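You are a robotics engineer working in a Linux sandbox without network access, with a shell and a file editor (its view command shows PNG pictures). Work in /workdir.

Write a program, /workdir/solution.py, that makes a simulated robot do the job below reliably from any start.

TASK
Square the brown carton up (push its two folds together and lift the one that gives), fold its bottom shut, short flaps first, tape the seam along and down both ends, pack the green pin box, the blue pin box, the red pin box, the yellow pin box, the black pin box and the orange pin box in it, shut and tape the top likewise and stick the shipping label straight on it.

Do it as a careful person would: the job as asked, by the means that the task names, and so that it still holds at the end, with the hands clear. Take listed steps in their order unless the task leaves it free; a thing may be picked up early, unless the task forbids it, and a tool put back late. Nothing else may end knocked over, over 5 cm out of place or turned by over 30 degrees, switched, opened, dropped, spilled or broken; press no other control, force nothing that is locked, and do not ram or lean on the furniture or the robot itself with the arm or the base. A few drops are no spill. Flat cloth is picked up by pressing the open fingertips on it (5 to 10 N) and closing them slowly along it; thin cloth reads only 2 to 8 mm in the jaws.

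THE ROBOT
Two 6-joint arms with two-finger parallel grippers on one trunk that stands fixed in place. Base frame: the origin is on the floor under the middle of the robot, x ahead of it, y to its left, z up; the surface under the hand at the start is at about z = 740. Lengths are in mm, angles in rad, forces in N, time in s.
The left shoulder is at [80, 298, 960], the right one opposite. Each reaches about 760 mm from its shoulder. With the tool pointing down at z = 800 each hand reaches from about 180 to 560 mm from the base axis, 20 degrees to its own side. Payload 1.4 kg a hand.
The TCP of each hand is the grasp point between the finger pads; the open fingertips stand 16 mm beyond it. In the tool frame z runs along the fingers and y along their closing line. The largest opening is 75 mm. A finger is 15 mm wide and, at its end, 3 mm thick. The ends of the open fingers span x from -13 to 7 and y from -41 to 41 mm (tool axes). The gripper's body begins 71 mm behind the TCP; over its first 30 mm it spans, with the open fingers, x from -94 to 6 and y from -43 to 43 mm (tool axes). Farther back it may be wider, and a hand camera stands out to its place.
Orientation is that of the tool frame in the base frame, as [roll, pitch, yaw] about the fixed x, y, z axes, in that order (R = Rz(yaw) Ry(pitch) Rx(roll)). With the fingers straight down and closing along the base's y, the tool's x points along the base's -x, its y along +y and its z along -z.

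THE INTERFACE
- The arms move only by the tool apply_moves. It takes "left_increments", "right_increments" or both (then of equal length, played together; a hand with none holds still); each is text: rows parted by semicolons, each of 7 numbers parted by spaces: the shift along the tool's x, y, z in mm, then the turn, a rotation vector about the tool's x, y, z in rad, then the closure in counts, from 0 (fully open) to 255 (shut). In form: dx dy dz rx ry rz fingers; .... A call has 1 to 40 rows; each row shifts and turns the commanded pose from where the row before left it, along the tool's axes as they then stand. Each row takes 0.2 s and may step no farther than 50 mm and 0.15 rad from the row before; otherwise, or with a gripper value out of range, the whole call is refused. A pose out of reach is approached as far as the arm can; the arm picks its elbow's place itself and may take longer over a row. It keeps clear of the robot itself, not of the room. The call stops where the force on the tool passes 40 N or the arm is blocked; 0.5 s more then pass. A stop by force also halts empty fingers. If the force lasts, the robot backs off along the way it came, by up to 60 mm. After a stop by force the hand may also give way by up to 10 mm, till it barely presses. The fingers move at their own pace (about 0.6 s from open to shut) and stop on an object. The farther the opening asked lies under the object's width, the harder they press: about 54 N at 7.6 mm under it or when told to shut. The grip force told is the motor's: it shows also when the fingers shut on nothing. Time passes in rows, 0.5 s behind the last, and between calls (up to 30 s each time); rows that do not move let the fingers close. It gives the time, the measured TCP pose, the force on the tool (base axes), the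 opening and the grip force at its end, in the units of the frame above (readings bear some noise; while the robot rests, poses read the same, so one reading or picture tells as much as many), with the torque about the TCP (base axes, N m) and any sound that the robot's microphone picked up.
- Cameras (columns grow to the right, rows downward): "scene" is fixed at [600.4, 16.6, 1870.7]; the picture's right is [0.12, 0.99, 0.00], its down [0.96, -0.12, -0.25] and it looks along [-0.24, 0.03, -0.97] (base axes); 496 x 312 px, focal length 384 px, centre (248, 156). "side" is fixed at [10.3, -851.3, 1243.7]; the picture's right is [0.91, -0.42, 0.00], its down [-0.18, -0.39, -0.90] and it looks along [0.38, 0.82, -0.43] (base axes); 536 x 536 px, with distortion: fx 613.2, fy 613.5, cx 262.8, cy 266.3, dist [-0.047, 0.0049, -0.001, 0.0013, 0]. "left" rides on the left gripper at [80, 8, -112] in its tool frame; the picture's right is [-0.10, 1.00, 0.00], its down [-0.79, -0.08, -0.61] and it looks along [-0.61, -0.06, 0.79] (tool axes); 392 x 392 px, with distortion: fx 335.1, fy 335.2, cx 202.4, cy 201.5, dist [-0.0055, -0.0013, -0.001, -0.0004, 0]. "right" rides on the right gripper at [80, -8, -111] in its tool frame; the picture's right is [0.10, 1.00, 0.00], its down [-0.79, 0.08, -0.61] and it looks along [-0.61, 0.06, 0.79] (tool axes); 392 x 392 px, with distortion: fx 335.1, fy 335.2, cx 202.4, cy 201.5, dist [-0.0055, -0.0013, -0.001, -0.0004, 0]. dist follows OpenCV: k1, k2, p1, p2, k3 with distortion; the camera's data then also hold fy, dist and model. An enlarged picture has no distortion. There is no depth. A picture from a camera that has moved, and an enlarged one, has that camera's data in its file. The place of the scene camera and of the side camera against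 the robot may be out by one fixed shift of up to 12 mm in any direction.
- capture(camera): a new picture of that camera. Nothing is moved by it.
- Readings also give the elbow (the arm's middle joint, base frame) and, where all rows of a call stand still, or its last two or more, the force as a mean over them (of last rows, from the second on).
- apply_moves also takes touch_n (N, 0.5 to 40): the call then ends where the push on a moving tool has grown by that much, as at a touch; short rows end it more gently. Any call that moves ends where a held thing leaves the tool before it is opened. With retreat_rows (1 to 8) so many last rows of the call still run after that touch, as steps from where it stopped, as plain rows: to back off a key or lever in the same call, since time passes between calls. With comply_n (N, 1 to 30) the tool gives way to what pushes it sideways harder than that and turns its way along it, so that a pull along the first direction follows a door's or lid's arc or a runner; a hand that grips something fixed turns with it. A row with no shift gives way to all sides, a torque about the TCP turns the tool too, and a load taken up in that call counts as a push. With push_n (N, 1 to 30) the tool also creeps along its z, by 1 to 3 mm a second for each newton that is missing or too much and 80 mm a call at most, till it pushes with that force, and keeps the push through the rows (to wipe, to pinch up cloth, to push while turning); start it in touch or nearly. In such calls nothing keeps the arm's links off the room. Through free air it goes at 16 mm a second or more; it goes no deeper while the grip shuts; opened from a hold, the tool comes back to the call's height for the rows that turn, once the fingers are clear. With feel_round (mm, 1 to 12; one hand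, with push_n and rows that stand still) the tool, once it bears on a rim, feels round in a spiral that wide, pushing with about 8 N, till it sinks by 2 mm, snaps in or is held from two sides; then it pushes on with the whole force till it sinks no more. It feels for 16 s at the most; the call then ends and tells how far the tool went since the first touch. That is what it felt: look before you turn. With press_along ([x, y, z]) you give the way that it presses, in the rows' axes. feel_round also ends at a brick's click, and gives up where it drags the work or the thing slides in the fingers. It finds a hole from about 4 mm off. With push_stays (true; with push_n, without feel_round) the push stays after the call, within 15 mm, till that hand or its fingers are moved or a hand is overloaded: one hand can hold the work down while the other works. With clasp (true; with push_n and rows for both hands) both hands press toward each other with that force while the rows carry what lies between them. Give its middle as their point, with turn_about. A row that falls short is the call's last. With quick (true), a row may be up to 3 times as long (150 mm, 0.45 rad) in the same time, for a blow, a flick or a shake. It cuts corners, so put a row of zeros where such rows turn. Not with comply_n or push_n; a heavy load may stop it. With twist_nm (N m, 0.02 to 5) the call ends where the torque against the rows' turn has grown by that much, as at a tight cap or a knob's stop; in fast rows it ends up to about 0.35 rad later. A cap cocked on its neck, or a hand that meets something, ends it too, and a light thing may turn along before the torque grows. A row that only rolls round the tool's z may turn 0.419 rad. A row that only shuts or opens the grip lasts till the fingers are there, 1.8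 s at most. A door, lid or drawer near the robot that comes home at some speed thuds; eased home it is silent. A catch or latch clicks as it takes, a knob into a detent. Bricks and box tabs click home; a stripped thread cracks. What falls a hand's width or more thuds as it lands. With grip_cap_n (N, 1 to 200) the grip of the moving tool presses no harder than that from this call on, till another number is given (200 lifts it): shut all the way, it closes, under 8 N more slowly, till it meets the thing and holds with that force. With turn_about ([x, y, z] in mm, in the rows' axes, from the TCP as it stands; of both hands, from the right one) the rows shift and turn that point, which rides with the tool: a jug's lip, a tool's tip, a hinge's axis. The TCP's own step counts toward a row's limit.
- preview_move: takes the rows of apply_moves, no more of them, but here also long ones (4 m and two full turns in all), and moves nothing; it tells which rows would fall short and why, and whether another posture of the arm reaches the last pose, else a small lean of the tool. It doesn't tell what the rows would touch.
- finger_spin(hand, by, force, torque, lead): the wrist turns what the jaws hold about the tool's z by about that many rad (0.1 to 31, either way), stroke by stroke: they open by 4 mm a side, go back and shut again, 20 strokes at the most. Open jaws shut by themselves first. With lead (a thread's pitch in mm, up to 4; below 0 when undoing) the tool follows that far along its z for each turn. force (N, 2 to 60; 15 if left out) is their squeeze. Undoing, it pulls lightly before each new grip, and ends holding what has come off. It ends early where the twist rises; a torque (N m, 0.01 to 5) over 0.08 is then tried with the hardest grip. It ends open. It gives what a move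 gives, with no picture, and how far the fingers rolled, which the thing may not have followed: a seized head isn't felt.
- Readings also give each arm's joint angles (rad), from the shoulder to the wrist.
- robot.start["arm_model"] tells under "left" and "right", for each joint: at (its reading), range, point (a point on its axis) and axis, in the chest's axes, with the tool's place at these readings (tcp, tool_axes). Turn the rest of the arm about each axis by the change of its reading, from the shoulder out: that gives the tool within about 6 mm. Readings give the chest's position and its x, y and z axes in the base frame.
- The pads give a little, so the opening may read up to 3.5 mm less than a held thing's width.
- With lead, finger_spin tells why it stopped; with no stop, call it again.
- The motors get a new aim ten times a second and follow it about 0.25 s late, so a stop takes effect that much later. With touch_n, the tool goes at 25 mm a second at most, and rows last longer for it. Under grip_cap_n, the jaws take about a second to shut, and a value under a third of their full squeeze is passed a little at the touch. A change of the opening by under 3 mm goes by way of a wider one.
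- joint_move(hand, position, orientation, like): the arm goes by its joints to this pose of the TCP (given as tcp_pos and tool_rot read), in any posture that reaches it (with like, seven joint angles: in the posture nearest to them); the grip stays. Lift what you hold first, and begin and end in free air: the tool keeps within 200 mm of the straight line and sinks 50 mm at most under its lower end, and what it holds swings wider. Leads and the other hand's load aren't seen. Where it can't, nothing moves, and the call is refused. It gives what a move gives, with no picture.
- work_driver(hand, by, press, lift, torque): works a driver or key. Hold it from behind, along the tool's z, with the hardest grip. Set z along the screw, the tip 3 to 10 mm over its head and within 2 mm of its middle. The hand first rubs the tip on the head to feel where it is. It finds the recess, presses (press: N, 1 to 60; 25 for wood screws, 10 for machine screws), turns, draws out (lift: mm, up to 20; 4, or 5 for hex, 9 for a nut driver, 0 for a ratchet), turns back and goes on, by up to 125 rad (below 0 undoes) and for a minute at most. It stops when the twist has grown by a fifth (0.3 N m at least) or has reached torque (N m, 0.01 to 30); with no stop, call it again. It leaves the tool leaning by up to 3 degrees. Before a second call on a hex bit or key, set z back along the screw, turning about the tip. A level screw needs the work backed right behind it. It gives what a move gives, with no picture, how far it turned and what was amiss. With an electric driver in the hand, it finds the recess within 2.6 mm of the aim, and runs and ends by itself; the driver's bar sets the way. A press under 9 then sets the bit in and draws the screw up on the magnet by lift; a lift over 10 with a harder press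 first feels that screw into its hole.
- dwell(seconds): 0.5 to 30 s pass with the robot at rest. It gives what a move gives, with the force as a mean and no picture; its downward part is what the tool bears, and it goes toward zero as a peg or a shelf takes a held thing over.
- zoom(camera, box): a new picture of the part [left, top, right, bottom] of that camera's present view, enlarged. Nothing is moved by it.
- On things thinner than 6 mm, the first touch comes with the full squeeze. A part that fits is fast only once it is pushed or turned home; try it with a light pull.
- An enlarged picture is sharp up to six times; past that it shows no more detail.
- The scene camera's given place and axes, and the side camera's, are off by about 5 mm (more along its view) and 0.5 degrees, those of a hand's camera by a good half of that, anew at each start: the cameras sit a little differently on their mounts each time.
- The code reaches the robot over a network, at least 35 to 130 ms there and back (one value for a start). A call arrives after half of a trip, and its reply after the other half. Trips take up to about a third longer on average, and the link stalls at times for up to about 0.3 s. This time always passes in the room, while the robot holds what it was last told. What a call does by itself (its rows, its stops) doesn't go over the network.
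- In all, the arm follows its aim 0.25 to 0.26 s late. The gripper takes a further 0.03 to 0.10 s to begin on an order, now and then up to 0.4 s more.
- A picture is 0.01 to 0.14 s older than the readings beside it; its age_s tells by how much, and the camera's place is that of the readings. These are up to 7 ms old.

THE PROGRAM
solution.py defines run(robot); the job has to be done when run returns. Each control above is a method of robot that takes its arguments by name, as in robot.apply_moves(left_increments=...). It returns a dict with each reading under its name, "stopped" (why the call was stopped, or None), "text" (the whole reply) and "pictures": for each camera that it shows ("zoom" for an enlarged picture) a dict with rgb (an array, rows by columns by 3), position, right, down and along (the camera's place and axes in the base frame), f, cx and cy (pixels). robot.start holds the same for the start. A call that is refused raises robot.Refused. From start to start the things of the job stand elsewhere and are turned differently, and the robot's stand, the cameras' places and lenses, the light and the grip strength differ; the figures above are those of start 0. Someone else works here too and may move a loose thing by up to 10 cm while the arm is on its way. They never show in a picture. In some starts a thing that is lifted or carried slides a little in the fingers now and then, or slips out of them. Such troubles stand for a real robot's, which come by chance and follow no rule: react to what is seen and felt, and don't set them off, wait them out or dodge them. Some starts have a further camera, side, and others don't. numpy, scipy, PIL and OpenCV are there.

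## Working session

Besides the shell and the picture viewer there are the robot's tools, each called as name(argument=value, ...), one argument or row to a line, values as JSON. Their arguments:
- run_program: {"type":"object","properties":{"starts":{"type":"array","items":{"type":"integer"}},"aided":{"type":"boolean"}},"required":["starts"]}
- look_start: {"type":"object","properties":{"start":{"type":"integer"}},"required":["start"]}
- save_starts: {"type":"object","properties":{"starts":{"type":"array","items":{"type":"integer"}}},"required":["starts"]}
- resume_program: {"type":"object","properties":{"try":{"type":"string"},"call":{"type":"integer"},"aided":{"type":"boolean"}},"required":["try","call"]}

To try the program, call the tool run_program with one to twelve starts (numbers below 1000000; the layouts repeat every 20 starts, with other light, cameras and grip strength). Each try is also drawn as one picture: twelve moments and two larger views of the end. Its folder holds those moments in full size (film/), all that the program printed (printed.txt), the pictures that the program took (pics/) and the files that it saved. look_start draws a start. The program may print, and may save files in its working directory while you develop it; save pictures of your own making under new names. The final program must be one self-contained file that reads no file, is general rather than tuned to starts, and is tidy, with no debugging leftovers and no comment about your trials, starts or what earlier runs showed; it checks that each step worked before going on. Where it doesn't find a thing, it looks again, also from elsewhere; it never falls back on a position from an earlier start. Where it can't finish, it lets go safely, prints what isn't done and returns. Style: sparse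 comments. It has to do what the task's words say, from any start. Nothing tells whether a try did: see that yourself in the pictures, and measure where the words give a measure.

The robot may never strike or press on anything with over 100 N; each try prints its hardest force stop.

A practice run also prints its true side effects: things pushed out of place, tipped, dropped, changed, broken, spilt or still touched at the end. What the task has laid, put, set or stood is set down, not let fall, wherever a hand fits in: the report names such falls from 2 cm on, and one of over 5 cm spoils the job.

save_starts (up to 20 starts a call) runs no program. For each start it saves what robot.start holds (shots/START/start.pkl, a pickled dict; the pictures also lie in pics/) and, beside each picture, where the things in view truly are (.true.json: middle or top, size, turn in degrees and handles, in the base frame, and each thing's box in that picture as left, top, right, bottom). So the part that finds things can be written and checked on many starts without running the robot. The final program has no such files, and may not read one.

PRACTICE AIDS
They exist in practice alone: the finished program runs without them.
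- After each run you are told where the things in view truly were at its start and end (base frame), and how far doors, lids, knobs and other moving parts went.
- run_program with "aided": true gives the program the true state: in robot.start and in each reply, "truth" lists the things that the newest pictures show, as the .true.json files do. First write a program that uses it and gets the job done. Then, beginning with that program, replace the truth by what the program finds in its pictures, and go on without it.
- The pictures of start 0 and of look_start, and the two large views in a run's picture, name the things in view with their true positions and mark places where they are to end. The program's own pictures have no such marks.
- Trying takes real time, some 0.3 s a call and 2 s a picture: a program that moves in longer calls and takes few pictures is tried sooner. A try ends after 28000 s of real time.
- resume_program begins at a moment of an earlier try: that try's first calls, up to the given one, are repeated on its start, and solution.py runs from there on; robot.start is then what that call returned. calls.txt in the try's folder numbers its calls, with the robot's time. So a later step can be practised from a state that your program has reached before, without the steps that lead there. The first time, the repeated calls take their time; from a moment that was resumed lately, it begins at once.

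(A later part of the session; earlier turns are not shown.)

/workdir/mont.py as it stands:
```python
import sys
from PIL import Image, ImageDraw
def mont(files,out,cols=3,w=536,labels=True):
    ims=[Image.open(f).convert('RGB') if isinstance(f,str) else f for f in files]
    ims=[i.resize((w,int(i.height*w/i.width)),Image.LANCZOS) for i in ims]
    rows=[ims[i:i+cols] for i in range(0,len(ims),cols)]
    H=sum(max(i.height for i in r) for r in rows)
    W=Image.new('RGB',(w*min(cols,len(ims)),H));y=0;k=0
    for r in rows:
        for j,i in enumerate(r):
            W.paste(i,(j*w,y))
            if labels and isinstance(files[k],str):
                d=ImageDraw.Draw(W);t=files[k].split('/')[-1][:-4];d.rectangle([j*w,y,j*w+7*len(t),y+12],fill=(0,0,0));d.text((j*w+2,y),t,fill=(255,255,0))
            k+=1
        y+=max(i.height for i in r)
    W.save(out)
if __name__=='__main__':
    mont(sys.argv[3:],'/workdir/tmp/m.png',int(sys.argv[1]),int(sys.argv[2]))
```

```bash
mkdir -p /workdir/src; cd /workdir; cat > src/a_kin.py <<'E'
"""Squares a flat carton, closes and tapes it round six pin boxes and labels it."""
import math

import cv2
import numpy as np
from scipy.optimize import least_squares
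from scipy.spatial.transform import Rotation

TABLE = 740.0
X, Y, Z = np.eye(3)
DOWN = np.diag([-1.0, 1.0, -1.0])
Q_LOW = np.array([-2.583, -1.535, 0.035, -1.535, 0.035, -2.059])
Q_HIGH = np.array([3.019, 2.059, 3.054, 1.535, 3.106, 2.059])
WRIST_TO_TCP = np.array([44.0, 0.0, 166.3])
rad, deg = np.radians, np.degrees


def vec(*a):
    return np.array(a, float)


def unit(v):
    return np.asarray(v, float) / np.linalg.norm(v)


def rot(v):
    return cv2.Rodrigues(np.asarray(v, float))[0]


def rotvec(R):
    return Rotation.from_matrix(R).as_rotvec()


def rx(a):
    c, s = math.cos(a), math.sin(a)
    return np.array([[1, 0, 0], [0, c, -s], [0, s, c]])


def ry(a):
    c, s = math.cos(a), math.sin(a)
    return np.array([[c, 0, s], [0, 1, 0], [-s, 0, c]])


def rz(a):
    c, s = math.cos(a), math.sin(a)
    return np.array([[c, -s, 0], [s, c, 0], [0, 0, 1]])


def wrap(a, period=2 * math.pi):
    return (a + period / 2) % period - period / 2


def pose(R=None, p=(0, 0, 0)):
    T = np.eye(4)
    if R is not None:
        T[:3, :3] = R
    T[:3, 3] = p
    return T


def inv(T):
    return pose(T[:3, :3].T, -T[:3, :3].T @ T[:3, 3])


def at(T, points):
    return np.asarray(points, float) @ T[:3, :3].T + T[:3, 3]


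def shifted(T, d):
    return pose(T[:3, :3], T[:3, 3] + d)


def blend(A, B, s):
    turn = rotvec(A[:3, :3].T @ B[:3, :3])
    return pose(A[:3, :3] @ rot(turn * s), A[:3, 3] + s * (B[:3, 3] - A[:3, 3]))


def gap_between(A, B):
    return np.linalg.norm(B[:3, 3] - A[:3, 3]), np.linalg.norm(rotvec(A[:3, :3].T @ B[:3, :3]))


def axes(z, x):
    """Rotation with the given z axis and its x axis as near to x as can be."""
    z = unit(z)
    x = unit(np.asarray(x, float) - z * np.dot(x, z))
    return np.column_stack([x, np.cross(z, x), z])


def yaw_of(T):
    return math.atan2(T[1, 0], T[0, 0])


def chain(side, q):
    """Tool pose, and a point on and the direction of each joint axis. side: +1 right, -1 left."""
    base = vec(60, -300 * side, 960)
    A = rz(side * q[0])
    shoulder = base + 20 * A[:, 0]
    elbow = shoulder + A @ ry(q[1]) @ vec(0, 0, 264)
    pitch = elbow + A @ ry(q[1] + q[2] - math.pi / 2) @ vec(245, 0, 60)
    B = A @ ry(q[1] + q[2] + q[3] - math.pi)
    wrist = pitch - 74 * B[:, 2]
    R = B @ rx(-side * (q[4] - math.pi / 2)) @ rz(-side * q[5]) @ DOWN
    points = np.array([base, shoulder, elbow, pitch, wrist, wrist])
    ways = np.array([side * Z, A[:, 1], A[:, 1], A[:, 1], -side * B[:, 0], side * R[:, 2]])
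    return pose(R, wrist + R @ WRIST_TO_TCP), points, ways


def fk(side, q):
    return chain(side, q)[0]


def ik(side, T):
    """Joint angles (elbow up) and their least margin to a limit in rad; below 0 out of reach."""
    R = T[:3, :3]
    w = T[:3, 3] - R @ WRIST_TO_TCP - vec(60, -300 * side, 960)
    az = math.atan2(w[1], w[0])
    M = rz(-az) @ R @ DOWN
    phi = math.atan2(M[0, 2], M[2, 2])
    lean = -math.asin(max(-1.0, min(1.0, M[1, 2])))
    roll = math.atan2(M[1, 0], M[1, 1])
    r = math.hypot(w[0], w[1]) - 20 + 74 * math.sin(phi)
    h = w[2] + 74 * math.cos(phi)
    upper, fore = 264.0, math.hypot(245, 60)
    c = (r * r + h * h - upper ** 2 - fore ** 2) / (2 * upper * fore)
    bend = math.acos(max(-1.0, min(1.0, c)))
    q2 = math.atan2(r, h) - math.atan2(fore * math.sin(bend), upper + fore * math.cos(bend))
    q3 = bend + math.atan2(60, 245)
    q = vec(side * az, q2, q3, wrap(phi + math.pi - q2 - q3), math.pi / 2 - side * lean, -side * roll)
    margin = min((q - Q_LOW).min(), (Q_HIGH - q).min(), bend - 0.25 if c < 1 else -0.25 - (c - 1))
    return q, margin
E
cat > t_kin.py <<'E'
import pickle,sys
exec(open('src/a_kin.py').read())
np.set_printoptions(precision=3,suppress=True,linewidth=200)
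for i in range(0,20,3):
  d=pickle.load(open(f'shots/{i}/start.pkl','rb'))
  for h,s in [('left',-1),('right',1)]:
    q=np.array(d[h+'_joint angles'])[[0,1,3,4,5,6]]
    T=pose(Rotation.from_euler('xyz',d[h+'_tool_rot']).as_matrix(),d[h+'_tcp_pos'])
    F=fk(s,q);p=d['pictures'][h]
    C=inv(T)@pose(np.array([p['right'],p['down'],p['along']]).T,p['position'])
    print(h,F[:3,3]-T[:3,3],gap_between(F,T)[1].round(4),ik(s,T)[0]-q, C[:3,3],C[:3,2],p['f'],p['cx'],p['cy'])
print(fk(1,[0.241, 0.393, 2.382, 0.36, 1.578, 0.237])[:3,3])
rng=np.random.default_rng(0)
e=0
for k in range(1000):
    q=rng.uniform([-1,-.5,.6,-1.4,.2,-2],[1,1.5,2.5,1.4,2.9,2])
    for s in (1,-1):
        q2,m=ik(s,fk(s,q)); e+=abs(q2-q).max()>1e-6
print(e)
for z in [760,800,850,900,950,1000,1030]:
    for tilt in [0,-20,-45,-90,20]:
        ok=[r for r in range(100,900,10) if ik(1,pose(ry(rad(tilt))@DOWN,[60+r,-300,z]))[1]>0]
        print((tilt,ok[0],ok[-1]) if ok else (tilt,),end=' ')
    print(z)
E
python3 t_kin.py
```

```text
left [ 0.478 -0.083  0.387] 0.0023 [-0.    -0.     0.002  0.     0.     0.   ] [  80.287    7.917 -111.238] [-0.608 -0.061  0.792] 335.1 202.4 201.5
right [ 0.291 -0.149  0.12 ] 0.002 [ 0.001 -0.     0.001 -0.     0.001 -0.   ] [  80.95    -7.329 -111.381] [-0.608  0.059  0.792] 335.1 202.4 201.5
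left [-0.08   0.184  0.091] 0.0011 [ 0.    -0.     0.001 -0.001 -0.001  0.001] [  79.475    7.909 -111.147] [-0.609 -0.06   0.791] 335.1 202.4 201.5
right [ 0.023 -0.129 -0.161] 0.0007 [ 0.     0.    -0.001  0.001 -0.     0.   ] [  79.091   -8.161 -111.38 ] [-0.609  0.06   0.791] 335.1 202.4 201.5
left [-0.053 -0.015  0.065] 0.0008 [-0.     0.001 -0.     0.    -0.     0.   ] [  79.906    8.278 -110.894] [-0.61  -0.058  0.79 ] 335.1 202.4 201.5
right [-0.009 -0.103 -0.263] 0.0015 [ 0.    -0.001  0.    -0.    -0.    -0.   ] [  78.953   -7.239 -111.225] [-0.609  0.06   0.791] 335.1 202.4 201.5
left [ 0.183  0.087 -0.241] 0.0006 [ 0.    -0.001  0.     0.001 -0.     0.   ] [  79.926    8.046 -110.749] [-0.609 -0.059  0.791] 335.1 202.4 201.5
right [-0.051 -0.123  0.361] 0.0013 [ 0.    -0.     0.002 -0.002  0.001 -0.   ] [  79.588   -6.98  -111.752] [-0.608  0.061  0.792] 335.1 202.4 201.5
left [-0.022 -0.298  0.006] 0.0012 [-0.001  0.001 -0.001  0.001 -0.    -0.001] [  80.082    7.247 -111.195] [-0.61 -0.06  0.79] 335.1 202.4 201.5
right [-0.19  -0.299 -0.085] 0.0024 [ 0.    -0.001  0.001 -0.002  0.001  0.001] [  79.351   -8.678 -111.753] [-0.608  0.06   0.791] 335.1 202.4 201.5
left [-0.499  0.364 -0.263] 0.0017 [ 0.     0.001 -0.002 -0.    -0.     0.001] [  80.37     7.969 -110.794] [-0.609 -0.059  0.791] 335.1 202.4 201.5
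right [-0.089  0.244  0.111] 0.0025 [-0.001 -0.001  0.002 -0.001  0.     0.002] [  80.772   -8.331 -111.46 ] [-0.609  0.061  0.791] 335.1 202.4 201.5
left [ 0.168 -0.12  -0.074] 0.0017 [-0.001 -0.001  0.001 -0.    -0.001 -0.001] [  79.766    7.851 -110.772] [-0.609 -0.058  0.791] 335.1 202.4 201.5
right [ 0.277 -0.131  0.021] 0.0013 [ 0.     0.    -0.     0.001 -0.001  0.001] [  80.455   -6.993 -111.615] [-0.609  0.06   0.791] 335.1 202.4 201.5
[ 275.102 -237.729  756.012]
26
(0, 100, 480) (-20, 140, 570) (-45, 250, 670) (-90, 580, 740) (20, 100, 400) 760
(0, 100, 480) (-20, 100, 560) (-45, 240, 660) (-90, 570, 750) (20, 100, 390) 800
(0, 100, 470) (-20, 100, 550) (-45, 140, 660) (-90, 530, 760) (20, 100, 370) 850
(0, 100, 450) (-20, 100, 540) (-45, 120, 650) (-90, 470, 770) (20, 100, 330) 900
(0, 100, 410) (-20, 100, 510) (-45, 100, 630) (-90, 340, 770) (20, 100, 260) 950
(0, 100, 350) (-20, 100, 480) (-45, 100, 610) (-90, 240, 760) (20,) 1000
(0, 180, 270) (-20, 100, 460) (-45, 100, 590) (-90, 230, 750) (20,) 1030
```

```bash
cd /workdir; cat > dev0.py <<'E'
exec(open('/workdir/src/a_kin.py').read())
import pickle,time
np.set_printoptions(precision=2,suppress=True,linewidth=200)
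def readpose(r,h): return pose(Rotation.from_euler('xyz',r[h+'_tool_rot']).as_matrix(),r[h+'_tcp_pos'])
def readq(r,h): return np.array(r[h+'_joint angles'])[[0,1,3,4,5,6]]
def rows(A,poses,g):
    out=[]
    for B in poses:
        D=inv(A)@B; out.append(' '.join(f'{v:.5f}' for v in [*D[:3,3],*rotvec(D[:3,:3])])+f' {g}'); A=B
    return ';'.join(out)
E
cat > solution.py <<'E'
exec(open('/workdir/dev0.py').read())
def run(robot):
    rng=np.random.default_rng(1)
    st=robot.start
    S={'left':-1,'right':1}
    cmd={h:readpose(st,h) for h in S}
    data=[]
    def goq(h,q):
        q0=ik(S[h],cmd[h])[0]
        n=int(np.ceil(max(abs(q-q0).max()/0.06,1)))
        P=[fk(S[h],q0+(q-q0)*(i+1)/n) for i in range(n)]
        for i in range(0,n,40):
            r=robot.apply_moves(**{h+'_increments':rows(cmd[h],P[i:i+40],0)})
            cmd[h]=P[i:i+40][-1]
            if r['stopped']: print(r['stopped'])
        return r,q0
    data.append(('scene',st['pictures']['scene'],st.get('truth')))
    for h,o in [('left','right'),('right','left')]:
        s=S[h]
        goq(o,ik(S[o],pose(rz(-0.6*S[o])@DOWN,[250,-480*S[o],960]))[0])
        p=st['pictures'][h]
        C=inv(readpose(st,h))@pose(np.array([p['right'],p['down'],p['along']]).T,p['position'])
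        k=0
        while k<22:
            tcp=rng.uniform([250,-300,860],[450,300,1080]);tcp[1]=-s*rng.uniform(-100,400)
            tgt=vec(rng.uniform(480,600),rng.uniform(-80,200),rng.uniform(740,880))
            R=rz(rng.uniform(-2,2))@ry(rng.uniform(-1,0.4))@rx(rng.uniform(-1,1))@DOWN
            T=pose(R,tcp);cam=T@C
            if np.dot(unit(tgt-cam[:3,3]),unit(cam[:3,2]-0.12*cam[:3,1]))<0.98: continue
            q,m=ik(s,T)
            if m<0.1 or at(T,[[-94,0,-80],[80,0,-112],[0,0,-166]])[:,2].min()<880: continue
            q0=ik(s,cmd[h])[0]
            if min(fk(s,q0+(q-q0)*u)[2,3] for u in np.linspace(0,1,10))<830 or max(fk(s,q0+(q-q0)*u)[0,3] for u in np.linspace(0,1,10))>490: continue
            r,q0=goq(h,q)
            pic=robot.capture(camera=h)
            data.append((h,pic['pictures'][h],pic.get('truth'),{a:b for a,b in r.items() if a not in('text','pictures','truth')},q,q0))
            k+=1
    pickle.dump(data,open('cal.pkl','wb'))
E
```

```text
(no output)
```

run_program(
  starts=[0,9],
  aided=true,
)

```text
start 0: the program ran to its end; ended at 271 s after 96 calls; force stops 0; side effects: none; picture: runs/004_start0/film.png
truly, at the start (base frame, mm): brown carton middle [435.0, 86.0, 742.0], turned -84.0 degrees; pin box middle [315.0, 317.0, 755.0], turned -93.0 degrees; brown carton inside top [393.0, 82.0, 823.0], turned -84.0 degrees; pin box middle [355.0, 459.0, 755.0], turned -163.0 degrees; pin box middle [396.0, 262.0, 755.0], turned -49.0 degrees; pin box middle [507.0, 438.0, 755.0], turned -114.0 degrees; pin box middle [525.0, 305.0, 755.0], turned -119.0 degrees; pin box middle [601.0, 437.0, 755.0], turned -71.0 degrees; shipping label middle [326.0, -472.0, 815.0], turned -85.0 degrees; brown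 carton front bottom flap middle [347.0, 78.0, 742.0], turned to 0.0 degrees (shut 90.0, open 0.0); brown carton left bottom flap middle [347.0, 108.0, 748.0], turned to 0.0 degrees (shut 90.0, open 0.0); brown carton back bottom flap middle [362.0, -81.0, 751.0], turned to 0.0 degrees (shut 90.0, open 0.0); brown carton right bottom flap middle [369.0, -111.0, 745.0], turned to -0.0 degrees (shut 90.0, open 0.0); brown carton left wall middle [432.0, 116.0, 748.0], turned to 2.0 degrees (shut 90.0, open 0.0); brown carton back wall middle [451.0, -73.0, 751.0], turned to 178.0 degrees (shut 90.0, open 0.0); brown carton right wall middle [454.0, -103.0, 745.0], turned to 2.0 degrees (shut 90.0, open 0.0)
truly, at the end (base frame, mm): brown carton middle [435.0, 86.0, 742.0], turned -84.0 degrees; pin box middle [315.0, 317.0, 755.0], turned -93.0 degrees; brown carton inside top [393.0, 82.0, 823.0], turned -84.0 degrees; pin box middle [355.0, 459.0, 755.0], turned -163.0 degrees; pin box middle [396.0, 262.0, 755.0], turned -49.0 degrees; pin box middle [507.0, 438.0, 755.0], turned -114.0 degrees; pin box middle [525.0, 305.0, 755.0], turned -119.0 degrees; pin box middle [601.0, 437.0, 755.0], turned -71.0 degrees; shipping label middle [326.0, -472.0, 815.0], turned -85.0 degrees; brown carton back bottom flap middle [362.0, -81.0, 751.0], turned to 0.0 degrees (shut 90.0, open 0.0); brown carton back wall middle [451.0, -73.0, 751.0], turned to 178.0 degrees (shut 90.0, open 0.0); brown carton right bottom flap middle [369.0, -111.0, 745.0], turned to -0.0 degrees (shut 90.0, open 0.0); brown carton right wall middle [454.0, -103.0, 745.0], turned to 2.0 degrees (shut 90.0, open 0.0); brown carton front bottom flap middle [347.0, 78.0, 742.0], turned to 0.0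 degrees (shut 90.0, open 0.0); brown carton left bottom flap middle [347.0, 108.0, 748.0], turned to 0.0 degrees (shut 90.0, open 0.0); brown carton back top flap middle [539.0, -64.0, 751.0], turned to 0.0 degrees (shut 90.0, open 0.0)
truly, parts that move: brown carton front bottom flap turns from 90 (shut) to 0 (open) degrees: 0 at the start, 0 to 0 on the way, 0 at the end; brown carton left bottom flap turns from 90 (shut) to 0 (open) degrees: 0 at the start, 0 to 0 on the way, 0 at the end; brown carton back bottom flap turns from 90 (shut) to 0 (open) degrees: 0 at the start, 0 to 0 on the way, 0 at the end; brown carton right bottom flap turns from 90 (shut) to 0 (open) degrees: -0 at the start, -0 to -0 on the way, -0 at the end; brown carton left wall turns from 90 (shut) to 0 (open) degrees: 2 at the start, 2 to 2 on the way, 2 at the end; brown carton back wall turns from 90 (shut) to 0 (open) degrees: 178 at the start, 178 to 178 on the way, 178 at the end; brown carton right wall turns from 90 (shut) to 0 (open) degrees: 2 at the start, 2 to 2 on the way, 2 at the end; brown carton left top flap turns from 90 (shut) to 0 (open) degrees: 0 at the start, 0 to 0 on the way, 0 at the end

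start 9: the program ran to its end; ended at 275 s after 96 calls; force stops 0; side effects: none; picture: runs/004_start9/film.png
truly, at the start (base frame, mm): brown carton middle [302.0, 130.0, 742.0], turned -90.0 degrees; pin box middle [315.0, 465.0, 755.0], turned -4.0 degrees; brown carton inside top [260.0, 130.0, 823.0], turned -90.0 degrees; pin box middle [385.0, 287.0, 755.0], turned 0.0 degrees; pin box middle [436.0, 457.0, 755.0], turned 110.0 degrees; pin box middle [298.0, 385.0, 755.0], turned 14.0 degrees; pin box middle [250.0, 300.0, 755.0], turned -20.0 degrees; pin box middle [521.0, 387.0, 755.0], turned -75.0 degrees; shipping label middle [246.0, -429.0, 815.0], turned -80.0 degrees; brown carton back wall middle [301.0, -30.0, 751.0], turned to 178.0 degrees (shut 90.0, open 0.0); brown carton back bottom flap middle [212.0, -29.0, 751.0], turned to 0.0 degrees (shut 90.0, open 0.0); brown carton front bottom flap middle [213.0, 131.0, 742.0], turned to 0.0 degrees (shut 90.0, open 0.0); brown carton left wall middle [302.0, 160.0, 748.0], turned to 2.0 degrees (shut 90.0, open 0.0); brown carton left bottom flap middle [217.0, 161.0, 748.0], turned to 0.0 degrees (shut 90.0, open 0.0); brown carton back top flap middle [390.0, -30.0, 751.0], turned to 0.0 degrees (shut 90.0, open 0.0); brown carton front top flap middle [391.0, 130.0, 742.0], turned to 0.0 degrees (shut 90.0, open 0.0)
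truly, at the end (base frame, mm): brown carton middle [302.0, 130.0, 742.0], turned -90.0 degrees; pin box middle [315.0, 465.0, 755.0], turned -4.0 degrees; brown carton inside top [260.0, 130.0, 823.0], turned -90.0 degrees; pin box middle [385.0, 287.0, 755.0], turned 0.0 degrees; pin box middle [436.0, 457.0, 755.0], turned 110.0 degrees; pin box middle [298.0, 385.0, 755.0], turned 14.0 degrees; pin box middle [250.0, 300.0, 755.0], turned -20.0 degrees; pin box middle [521.0, 387.0, 755.0], turned -75.0 degrees; shipping label middle [246.0, -429.0, 815.0], turned -80.0 degrees; brown carton back top flap middle [390.0, -30.0, 751.0], turned to 0.0 degrees (shut 90.0, open 0.0); brown carton back wall middle [301.0, -30.0, 751.0], turned to 178.0 degrees (shut 90.0, open 0.0); carton leaflet middle [554.0, 78.0, 885.0], turned -89.0 degrees; brown carton back bottom flap middle [212.0, -29.0, 751.0], turned to 0.0 degrees (shut 90.0, open 0.0); red tape gun middle [344.0, -235.0, 769.0], turned -3.0 degrees; brown carton front top flap middle [391.0, 130.0, 742.0], turned to 0.0 degrees (shut 90.0, open 0.0); brown carton left top flap middle [387.0, 160.0, 748.0], turned to 0.0 degrees (shut 90.0, open 0.0)
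truly, parts that move: brown carton back wall turns from 90 (shut) to 0 (open) degrees: 178 at the start, 178 to 178 on the way, 178 at the end; brown carton back bottom flap turns from 90 (shut) to 0 (open) degrees: 0 at the start, 0 to 0 on the way, 0 at the end; brown carton front bottom flap turns from 90 (shut) to 0 (open) degrees: 0 at the start, 0 to 0 on the way, 0 at the end; brown carton left wall turns from 90 (shut) to 0 (open) degrees: 2 at the start, 2 to 2 on the way, 2 at the end; brown carton left bottom flap turns from 90 (shut) to 0 (open) degrees: 0 at the start, 0 to 0 on the way, 0 at the end; brown carton back top flap turns from 90 (shut) to 0 (open) degrees: 0 at the start, 0 to 0 on the way, 0 at the end; brown carton front top flap turns from 90 (shut) to 0 (open) degrees: 0 at the start, 0 to 0 on the way, 0 at the end; brown carton left top flap turns from 90 (shut) to 0 (open) degrees: 0 at the start, 0 to 0 on the way, 0 at the end
```

```bash
cd /workdir; ls runs; python3 mont.py 8 240 $(ls runs/004_start0/pics/0{0,1,2,3,4}*_{left,right}.png | head -40)
```

```text
002_start0
003_start0
004_start0
004_start9ls: cannot access 'runs/004_start0/pics/01*_right.png': No such file or directory
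ls: cannot access 'runs/004_start0/pics/02*_right.png': No such file or directory
ls: cannot access 'runs/004_start0/pics/03*_right.png': No such file or directory
ls: cannot access 'runs/004_start0/pics/04*_right.png': No such file or directory
```

View /workdir/tmp/m.png

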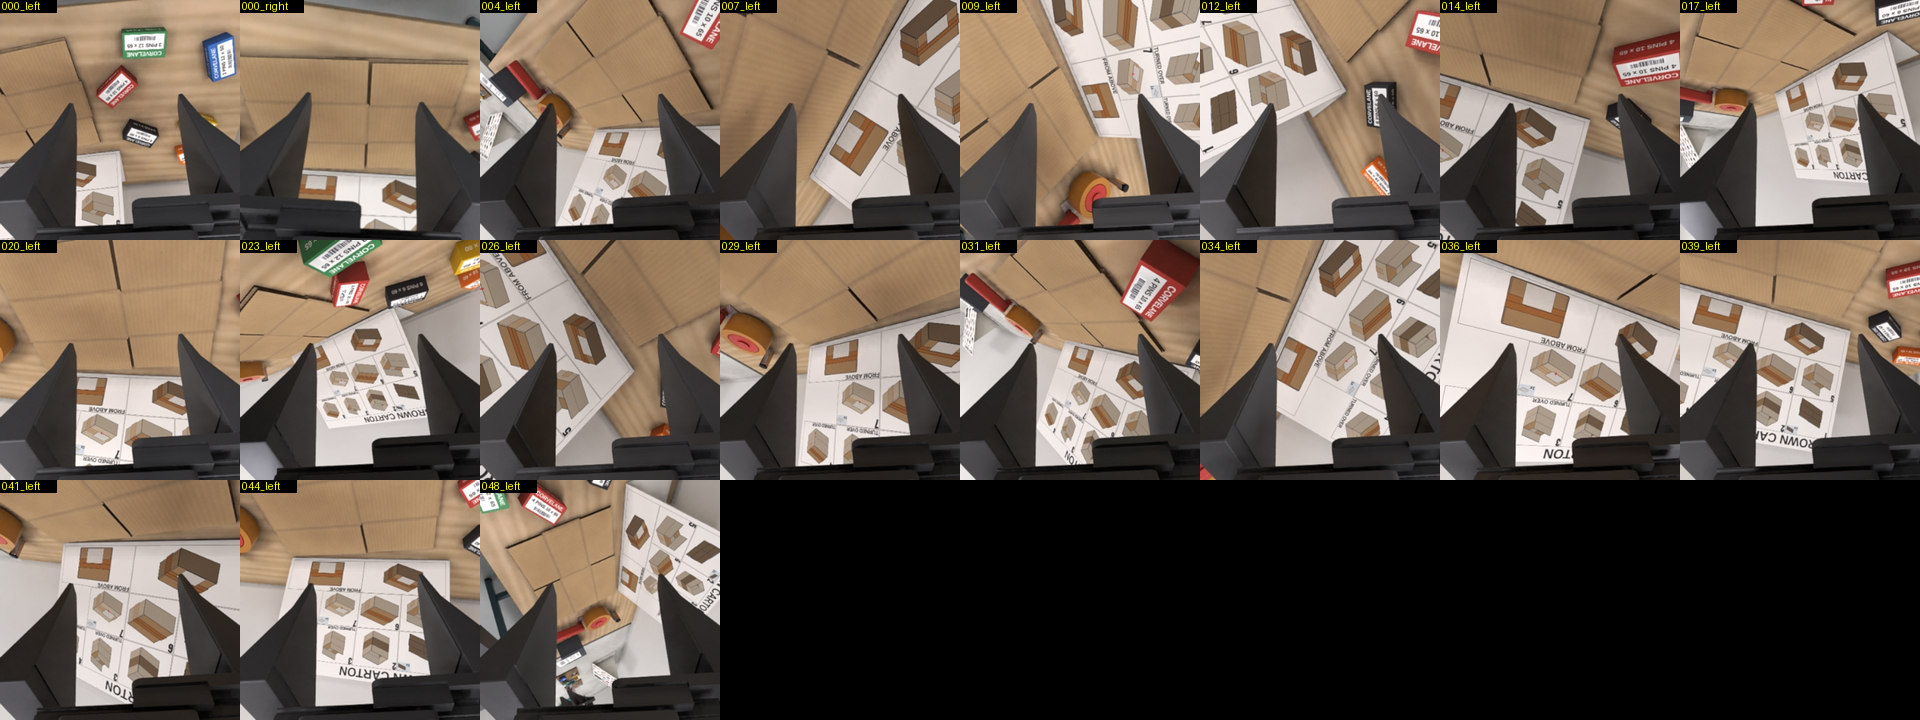

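```bash
cd /workdir; cat > t_ba.py <<'E'
exec(open('/workdir/dev0.py').read())
import sys,itertools
from scipy.sparse import lil_matrix
run=sys.argv[1]
D=pickle.load(open(f'runs/{run}/cal.pkl','rb'))
things={}
for d in D:
    for t in d[2] or []: things[t['name']+(str(t['centre']) if t['name']=='pin box' else '')]=t
for k,t in things.items():
    if 'gun' in k or 'leaf' in k or 'feeder' in k or 'top flap' in k: print({a:b for a,b in t.items() if a!='box'})
V=D[1:]
def campose(p): return pose(np.array([p['right'],p['down'],p['along']]).T,p['position'])
def K(p): return np.array([[p['f'],0,p['cx']],[0,p.get('fy',p['f']),p['cy']],[0,0,1]])
masks={}
for h in ['left','right']:
    g=np.array([cv2.cvtColor(v[1]['rgb'],cv2.COLOR_RGB2GRAY) for v in V if v[0]==h])
    m=(np.percentile(g,75,axis=0)<110).astype(np.uint8)
    masks[h]=1-cv2.dilate(m,np.ones((9,9),np.uint8))
cv2.imwrite('tmp/mask.png',np.hstack([masks['left'],masks['right']])*255)
sift=cv2.SIFT_create(contrastThreshold=0.02,enable_precise_upscale=True)
F=[]
for v in V:
    p=v[1];g=cv2.cvtColor(p['rgb'],cv2.COLOR_RGB2GRAY)
    kp,de=sift.detectAndCompute(g,masks[v[0]])
    de=np.sqrt(de/de.sum(1,keepdims=True))
    uv=np.array([k.pt for k in kp])+float(sys.argv[2])
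    F.append((cv2.undistortPoints(uv[:,None],K(p),p['dist'])[:,0],de))
par={}
def find(a):
    while par.setdefault(a,a)!=a: a=par[a]
    return a
bf=cv2.BFMatcher()
for i,j in itertools.combinations(range(len(V)),2):
    ms=[m[0] for m in bf.knnMatch(F[i][1],F[j][1],2) if m[0].distance<0.75*m[1].distance]
    if len(ms)<12: continue
    a=F[i][0][[m.queryIdx for m in ms]];b=F[j][0][[m.trainIdx for m in ms]]
    E,inl=cv2.findEssentialMat(a,b,np.eye(3),cv2.RANSAC,0.999,0.8/335)
    if inl is None or inl.sum()<12: continue
    for m,o in zip(ms,inl[:,0]):
        if o: par[find((i,m.queryIdx))]=find((j,m.trainIdx))
tr={}
for a in list(par): tr.setdefault(find(a),[]).append(a)
tracks=[t for t in tr.values() if len(t)>=3 and len({a[0] for a in t})==len(t)]
print('tracks',len(tracks))
C0=np.array([campose(v[1]) for v in V])
oi=np.array([a[0] for t in tracks for a in t]);op=np.array([k for k,t in enumerate(tracks) for a in t]);uv=np.array([F[a[0]][0][a[1]] for t in tracks for a in t])
def tri(C):
    d=np.einsum('nij,nj->ni',C[oi,:3,:3],np.c_[uv,np.ones(len(uv))]);d/=np.linalg.norm(d,axis=1)[:,None]
    M=np.eye(3)-d[:,:,None]*d[:,None,:]
    A=np.zeros((len(tracks),3,3));b=np.zeros((len(tracks),3))
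    np.add.at(A,op,M);np.add.at(b,op,np.einsum('nij,nj->ni',M,C[oi,:3,3]))
    return np.linalg.solve(A+1e-9*np.eye(3),b[...,None])[...,0]
# truth boxes
bx=[]
for i,v in enumerate(V):
    for t in v[2]:
        if t['name'] in('pin box','shipping label') and 'box' in t and min(t['box'])>1 and max(t['box'])<390:
            Cn=np.array([[a,b_,c] for a in(-.5,.5) for b_ in (-.5,.5) for c in (-.5,.5)])*t['size']
            bx.append((i,Cn@rz(rad(t['yaw'])).T+t['centre'],np.array(t['box'],float)))
n=len(V)
def cams(x):
    C=C0.copy();x=x.reshape(n,6)
    C[:,:3,:3]=Rotation.from_rotvec(x[:,:3]).as_matrix()@C0[:,:3,:3];C[:,:3,3]+=x[:,3:]
    return C
def resid(C,P):
    Xc=np.einsum('nji,nj->ni',C[oi,:3,:3],P[op]-C[oi,:3,3])
    return (Xc[:,:2]/Xc[:,2:]-uv)*335,Xc
x=np.zeros(n*6);P=tri(C0)
def boxres(C,i,Xw,b):
    Xc=at(inv(C),Xw);u=Xc[:,:2]/Xc[:,2:]*335.1+[202.4,201.5]
    return np.r_[u.min(0),u.max(0)]-b
for it,sc in enumerate([20]*6+[5]*6+[1.5]*8+[.5]*15):
    C=cams(x);r,Xc=resid(C,P)
    e=np.linalg.norm(r,axis=1);w=1/(1+(e/sc)**2)*(Xc[:,2]>30)
    Jx=np.zeros((len(uv),2,3));Jx[:,0,0]=Jx[:,1,1]=335/Xc[:,2];Jx[:,:,2]=-335*Xc[:,:2]/Xc[:,2:]**2
    Jp=Jx@C[oi,:3,:3].transpose(0,2,1)
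    d=P[op]-C[oi,:3,3]
    Jc=np.concatenate([np.cross(Jp,d[:,None,:]),-Jp],2)
    Hpp=np.zeros((len(P),3,3))+1e-4*np.eye(3);gp=np.zeros((len(P),3));np.add.at(Hpp,op,w[:,None,None]*Jp.transpose(0,2,1)@Jp);np.add.at(gp,op,w[:,None]*np.einsum('nij,ni->nj',Jp,r))
    Hcc=np.zeros((n,6,6));gc=np.zeros((n,6));np.add.at(Hcc,oi,w[:,None,None]*Jc.transpose(0,2,1)@Jc);np.add.at(gc,oi,w[:,None]*np.einsum('nij,ni->nj',Jc,r))
    pw=np.array([1/.1]*3+[1/30]*3)**2*.1
    Hcc+=np.diag(pw);gc+=pw*x.reshape(n,6)
    bres=[]
    for i,Xw,b in bx:
        r0=boxres(C[i],i,Xw,b);J=np.zeros((4,6));bres+=list(r0)
        for k in range(6):
            dd=np.zeros(6);dd[k]=1e-4
            J[:,k]=(boxres(pose(rot(dd[:3])@C[i,:3,:3],C[i,:3,3]+dd[3:]),i,Xw,b)-r0)/1e-4
        ww=.2/(1+(r0/max(sc,1.5))**2);Hcc[i]+=J.T@(ww[:,None]*J);gc[i]+=J.T@(ww*r0)
    W=np.zeros((len(P),n,6,3));W[op,oi]=w[:,None,None]*Jc.transpose(0,2,1)@Jp
    W=W.reshape(len(P),n*6,3);Hi=np.linalg.inv(Hpp);WH=W@Hi
    import scipy.linalg
    S=scipy.linalg.block_diag(*Hcc)-np.einsum('pik,pjk->ij',WH,W,optimize=True)
    dx=-np.linalg.solve(S,gc.ravel()-np.einsum('pik,pk->i',WH,gp))
    P=P-np.einsum('pij,pj->pi',Hi,gp+np.einsum('pik,i->pk',W,dx));x=x+dx
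print('med px',np.median(e),'inl',(e<1).mean(),'box',np.median(np.abs(bres)),len(bx))
cov=np.sqrt(np.diag(np.linalg.inv(S))).reshape(n,6)*.3
C=cams(x)
out=[]
for i,v in enumerate(V):
    T=readpose(v[3],v[0]);Tt=C[i]@inv(C0[i])@T
    k=((oi==i)&(e<1)).sum()
    if i%2==0: print(v[0],k,'q',deg(readq(v[3],v[0])).round(),'rot',deg(rotvec(Tt[:3,:3]@T[:3,:3].T)),'tcp',(Tt[:3,3]-T[:3,3]).round(1),'sd',deg(cov[i,:3].max()).round(2))
    out.append((v[0],k,v[3],v[4],v[5],C0[i],C[i],cov[i]))
pickle.dump((out,P),open(f'tmp/ba_{run}.pkl','wb'))
E
time python3 t_ba.py 004_start0 0.5; python3 t_ba.py 004_start9 0.5 | grep -v name | head -3
```

```text
{'name': 'label feeder', 'centre': [352.0, -469.0, 777.0], 'size': [120.0, 118.0, 75.0], 'yaw': -85.0, 'tilt': 0, 'foot_top_z': [740.0, 815.0]}
{'name': 'brown carton left top flap', 'centre': [516.0, 125.0, 748.0], 'handles': [[549.0, 128.0, 748.0]], 'moves': 'turns', 'axis': [-0.1, 0.99, -0.03], 'pivot': [476.0, 121.0, 748.0], 'now': 0.0, 'shut_open': [90.0, 0.0]}
{'name': 'brown carton front top flap', 'centre': [523.0, 95.0, 742.0], 'handles': [[555.0, 98.0, 742.0]], 'moves': 'turns', 'axis': [0.1, -1.0, 0.0], 'pivot': [483.0, 91.0, 742.0], 'now': 0.0, 'shut_open': [90.0, 0.0]}
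{'name': 'carton leaflet', 'centre': [662.0, 44.0, 885.0], 'size': [420.0, 136.0, 290.0], 'yaw': -88.0, 'tilt': 0, 'foot_top_z': [740.0, 1030.0]}
{'name': 'red tape gun', 'centre': [457.0, -279.0, 769.0], 'size': [307.0, 125.0, 58.0], 'yaw': -5.0, 'tilt': 0, 'foot_top_z': [740.0, 798.0], 'handles': [[362.0, -288.0, 769.0]]}
{'name': 'brown carton back top flap', 'centre': [539.0, -64.0, 751.0], 'handles': [[571.0, -61.0, 751.0]], 'moves': 'turns', 'axis': [-0.1, 1.0, 0.0], 'pivot': [499.0, -68.0, 751.0], 'now': 0.0, 'shut_open': [90.0, 0.0]}
{'name': 'brown carton right top flap', 'centre': [538.0, -94.0, 745.0], 'handles': [[570.0, -91.0, 745.0]], 'moves': 'turns', 'axis': [0.1, -0.99, 0.03], 'pivot': [498.0, -98.0, 745.0], 'now': -0.0, 'shut_open': [90.0, 0.0]}
tracks 802
med px 0.2749327894325171 inl 0.8124476110645432 box nan 0
left 58 q [ -7.  29.  82.  82.  51. -41.] rot [ 2.87  1.44 -1.82] tcp [ 3.1 -2.   2.4] sd 0.33
left 56 q [ 50.  11.  98.  43. 125. -61.] rot [ 0.84 -1.7  -0.18] tcp [-2.1 -1.   5. ] sd 0.36
left 59 q [ 18.  -4. 131.  25.  89.  37.] rot [1.59 0.1  0.47] tcp [4.9 1.7 2.6] sd 0.35
left 49 q [29. 20. 81. 71. 80. 31.] rot [ 2.58  0.16 -0.47] tcp [4.  2.2 5.2] sd 0.35
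left 47 q [11. 14. 99. 42. 74. 71.] rot [ 1.29  1.3  -0.45] tcp [7.1 2.4 0.4] sd 0.38
left 55 q [-20.  22. 115.  52.  38. -52.] rot [ 2.07  1.97 -1.73] tcp [ 4.6 -4.  -1.3] sd 0.33
left 93 q [ 51.  51.  57.  55. 127.  80.] rot [ 1.09 -1.66 -0.48] tcp [-4.5 -4.4  4.4] sd 0.33
left 93 q [  7.   8. 125.  10.  60.  -2.] rot [1.4  1.18 0.53] tcp [ 2.3 -4.3  0.1] sd 0.33
left 89 q [ -25.   -8.   96.   74.   58. -109.] rot [ 1.17  2.13 -0.27] tcp [ 6.3 -0.2 -0.5] sd 0.32
left 81 q [-19. -18. 120.  63.  57. -68.] rot [ 1.54  2.02 -0.17] tcp [3.9 1.6 0.6] sd 0.33
left 53 q [ 16.  -3.  97.  65.  93. -82.] rot [ 1.83  0.15 -0.05] tcp [ 5.3 -0.4  4.8] sd 0.35
right 101 q [ 67.  28.  97.  46. 134.  55.] rot [-1.8   0.58 -0.51] tcp [ 4.  -1.1 -1.6] sd 0.34
right 90 q [38. 15. 93. 46. 69. 48.] rot [-0.68 -0.43 -0.28] tcp [ 2.7  0.4 -2.3] sd 0.33
right 120 q [ 8. 24. 77. 78. 56. -5.] rot [ 0.08 -0.88 -0.2 ] tcp [-3.6  3.2  0.2] sd 0.32
right 79 q [ 70.   3. 112.  43. 124. -29.] rot [-1.62  0.46 -0.09] tcp [ 1.8  5.1 -1.2] sd 0.33
right 62 q [ 57.   6. 129.   8. 121.  97.] rot [-1.89  0.31 -0.22] tcp [ 2.2 -3.1 -2.5] sd 0.34
right 30 q [ 32.  -2. 105.  59. 111. -42.] rot [-0.03 -0.8   0.55] tcp [-8.9  1.5 -8.8] sd 0.36
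right 153 q [ 58. -46. 146.  28. 122. -14.] rot [-1.76 -0.28 -0.32] tcp [-2.4  6.1  1.8] sd 0.32
right 201 q [ 61.  -8. 127.  17. 122. -21.] rot [-2.06 -0.04 -0.02] tcp [1.5 4.1 0.2] sd 0.32
right 109 q [ 45.  26.  72.  61. 114. -32.] rot [-0.96  0.7   0.19] tcp [-0.6  1.8 -1.8] sd 0.33
right 143 q [ 46.  -4.  96.  56. 109. -29.] rot [-1.14  0.31  0.26] tcp [-1.9  5.  -0.6] sd 0.32
right 37 q [ 54.  20. 116.  11. 111. -28.] rot [-1.34  0.17  0.03] tcp [ 2.7  0.9 -2. ] sd 0.33
tracks 610
med px 0.2729845545930412 inl 0.8302469135802469 box nan 0
left 32 q [ -7.  28.  82.  81.  51. -41.] rot [-0.89  3.3   0.05] tcp [ 2.5 -5.9  4.7] sd 0.45
numpy/_core/fromnumeric.py:3860: RuntimeWarning: Mean of empty slice.
  return _methods._mean(a, axis=axis, dtype=dtype,
numpy/_core/_methods.py:144: RuntimeWarning: invalid value encountered in scalar divide
  ret = ret.dtype.type(ret / rcount)

real	1m48.536s
user	1m47.886s
sys	0m3.856s
numpy/_core/fromnumeric.py:3860: RuntimeWarning: Mean of empty slice.
  return _methods._mean(a, axis=axis, dtype=dtype,
numpy/_core/_methods.py:144: RuntimeWarning: invalid value encountered in scalar divide
  ret = ret.dtype.type(ret / rcount)
```

```bash
cd /workdir; cat > t_fit.py <<'E'
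exec(open('/workdir/dev0.py').read())
import sys
S={'left':-1,'right':1}
def gravity(s,q):
    T,P,A=chain(s,q)
    pts=[(P[1]+P[2])/2,(P[2]+P[3])/2,P[3],P[4],at(T,[-44,0,-90])]
    ms=[1.3,1.0,.45,.4,.7];first=[1,2,3,4,5]
    tau=np.zeros(6)
    for p,m,f in zip(pts,ms,first):
        for j in range(f+1): tau[j]+=np.dot(np.cross((p-P[j])/1000,[0,0,-9.81*m]),A[j])
    return tau
for run in ['004_start0','004_start9']:
    out,P=pickle.load(open(f'tmp/ba_{run}.pkl','rb'))
    out=[o for o in out if o[1]>35]
    G=[gravity(S[o[0]],ik(S[o[0]],readpose(o[2],o[0]))[0]) for o in out]
    for name,use in [('off',[1,0,0,0,0]),('off+mount',[1,1,0,0,0]),('+flex',[1,1,1,0,0]),('+lash',[1,1,1,1,0]),('+scale',[1,1,1,0,1]),('+all',[1,1,1,1,1])]:
        def res(x,show=False):
            r=[];Gg=pose(rot(x[:3]),x[3:6]);sc=1+x[6]
            for o,g in zip(out,G):
                s=S[o[0]];y=x[7:].reshape(2,5,6)[(s+1)//2]*np.array(use)[:,None]
                T=readpose(o[2],o[0]);q=ik(s,T)[0]
                M=inv(T)@o[5]
                F=fk(s,q+y[0]+y[2]*g+y[3]*np.sign(o[3]-o[4])+y[4]*(q-[0,0,1.6,1,1.57,0]))@M@pose(rot(y[1,:3]),y[1,3:]*500)
                C=Gg@o[6];C[:3,3]=(C[:3,3]-[500,0,800])*sc+[500,0,800]
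                tip=inv(M)[:3,3]
                r.append(np.r_[rotvec(C[:3,:3]@F[:3,:3].T)*300,at(C,tip)-at(F,tip)])
            r=np.array(r)
            if show: return r
            return np.r_[r.ravel(),x[7:]*np.tile(np.repeat([10,100,100,30,30],6),2),x[:7]*1e-3]
        s=least_squares(res,np.zeros(67),loss='soft_l1',max_nfev=15)
        r=res(s.x,True)
        print(run,name,len(out),'rot deg',deg(np.sqrt((r[:,:3]**2).sum(1).mean())/300).round(2),'pos',np.sqrt((r[:,3:]**2).sum(1).mean()).round(2),'gauge',deg(s.x[:3]),s.x[6].round(4))
        if name in('+flex','+all'): print(deg(s.x[7:].reshape(2,5,6)).transpose(1,0,2).reshape(5,12))
    # stiffness: cmd - read in joint space
    e=np.array([deg(o[3]-ik(S[o[0]],readpose(o[2],o[0]))[0])*np.sign(o[3]-o[4]) for o in out]);print('lag',e.mean(0),e.std(0))
E
time python3 t_fit.py
```

```text
004_start0 off 41 rot deg 0.41 pos 2.99 gauge [0.51 0.21 1.12] 0.011
004_start0 off+mount 41 rot deg 0.34 pos 2.46 gauge [0.51 0.11 1.61] 0.0063
004_start0 +flex 41 rot deg 0.32 pos 2.45 gauge [0.53 0.08 1.64] 0.0063
[[ 0.67 -0.1  -1.32  1.54  2.75  1.43  0.03  0.01  0.42  0.59 -0.62 -1.58]
 [ 0.01  0.18  0.15 -0.18  0.15 -0.21 -0.25 -0.02 -0.06 -0.   -0.01  0.44]
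 [ 0.    0.06  0.02  0.45  0.32  0.   -0.    0.02 -0.16  0.35 -0.06  0.  ]
 [-0.    0.    0.   -0.    0.    0.    0.    0.    0.    0.    0.    0.  ]
 [-0.    0.    0.    0.    0.   -0.    0.    0.    0.    0.    0.    0.  ]]
004_start0 +lash 41 rot deg 0.31 pos 1.95 gauge [0.53 0.07 1.72] 0.0042
004_start0 +scale 41 rot deg 0.32 pos 2.36 gauge [0.52 0.09 1.73] 0.007
004_start0 +all 41 rot deg 0.32 pos 1.86 gauge [0.53 0.09 1.71] 0.0055
[[ 0.61 -1.06 -0.42  1.59  2.74  1.34  0.03 -0.28  0.05  0.71 -0.65 -1.5 ]
 [-0.05  0.29  0.06 -0.19  0.08 -0.24 -0.24  0.03 -0.15 -0.05 -0.07  0.42]
 [ 0.    0.23 -0.17  0.43  0.07  0.    0.    0.1  -0.15  0.3  -0.05  0.  ]
 [-0.22 -0.21 -0.07 -0.06 -0.12 -0.11 -0.16 -0.04 -0.02 -0.02  0.01 -0.07]
 [-0.04 -0.94  0.04 -0.21 -0.08 -0.02  0.05 -0.46  0.23  0.17 -0.05 -0.03]]
lag [0.27 0.5  0.37 0.27 0.43 0.34] [0.22 0.29 0.33 0.26 0.2  0.26]
004_start9 off 31 rot deg 1.35 pos 7.08 gauge [-0.14  0.38  2.  ] 0.0292
004_start9 off+mount 31 rot deg 1.19 pos 6.2 gauge [-0.09 -0.03  1.62] 0.0178
004_start9 +flex 31 rot deg 1.04 pos 5.93 gauge [-0.15  0.    1.29] 0.0172
[[-2.51 -0.43  0.35  4.05  0.14  0.2   1.4  -1.14 -1.03  0.63  0.94  0.99]
 [-0.72  0.07  0.09 -0.27 -0.52  0.29 -0.5  -0.87 -0.13  0.31  0.46  0.  ]
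 [-0.   -0.14  0.17  0.46 -2.77 -0.   -0.    0.06  0.07  0.77 -1.69  0.  ]
 [ 0.    0.    0.   -0.   -0.    0.    0.    0.    0.    0.    0.    0.  ]
 [ 0.   -0.   -0.   -0.    0.   -0.    0.    0.    0.    0.    0.    0.  ]]
004_start9 +lash 31 rot deg 1.08 pos 5.82 gauge [-0.14 -0.06  1.16] 0.0149
004_start9 +scale 31 rot deg 1.12 pos 6.05 gauge [-0.15 -0.03  0.65] 0.0095
004_start9 +all 31 rot deg 1.04 pos 5.73 gauge [-0.16 -0.07  0.85] 0.0121
[[-1.74 -0.07  0.1   2.73  0.28  0.55  0.81 -0.86 -0.16  0.46  1.1   0.97]
 [-0.41  0.43 -0.   -0.27 -0.21  0.26 -0.47 -0.79  0.08  0.54  0.49  0.01]
 [-0.   -0.17  0.29  0.31 -0.63 -0.   -0.   -0.06  0.06  0.04 -0.26  0.  ]
 [-0.27  0.24  0.    0.18 -0.25 -0.04 -0.04 -0.2  -0.24 -0.24  0.12 -0.15]
 [-0.13  0.16  0.75  1.07  2.03 -0.51  0.34  0.33 -0.5  -0.65  0.68  0.43]]
lag [0.28 0.49 0.47 0.31 0.55 0.36] [0.27 0.32 0.35 0.3  0.22 0.26]
real	5m18.303s
user	5m20.152s
sys	0m0.383s
```

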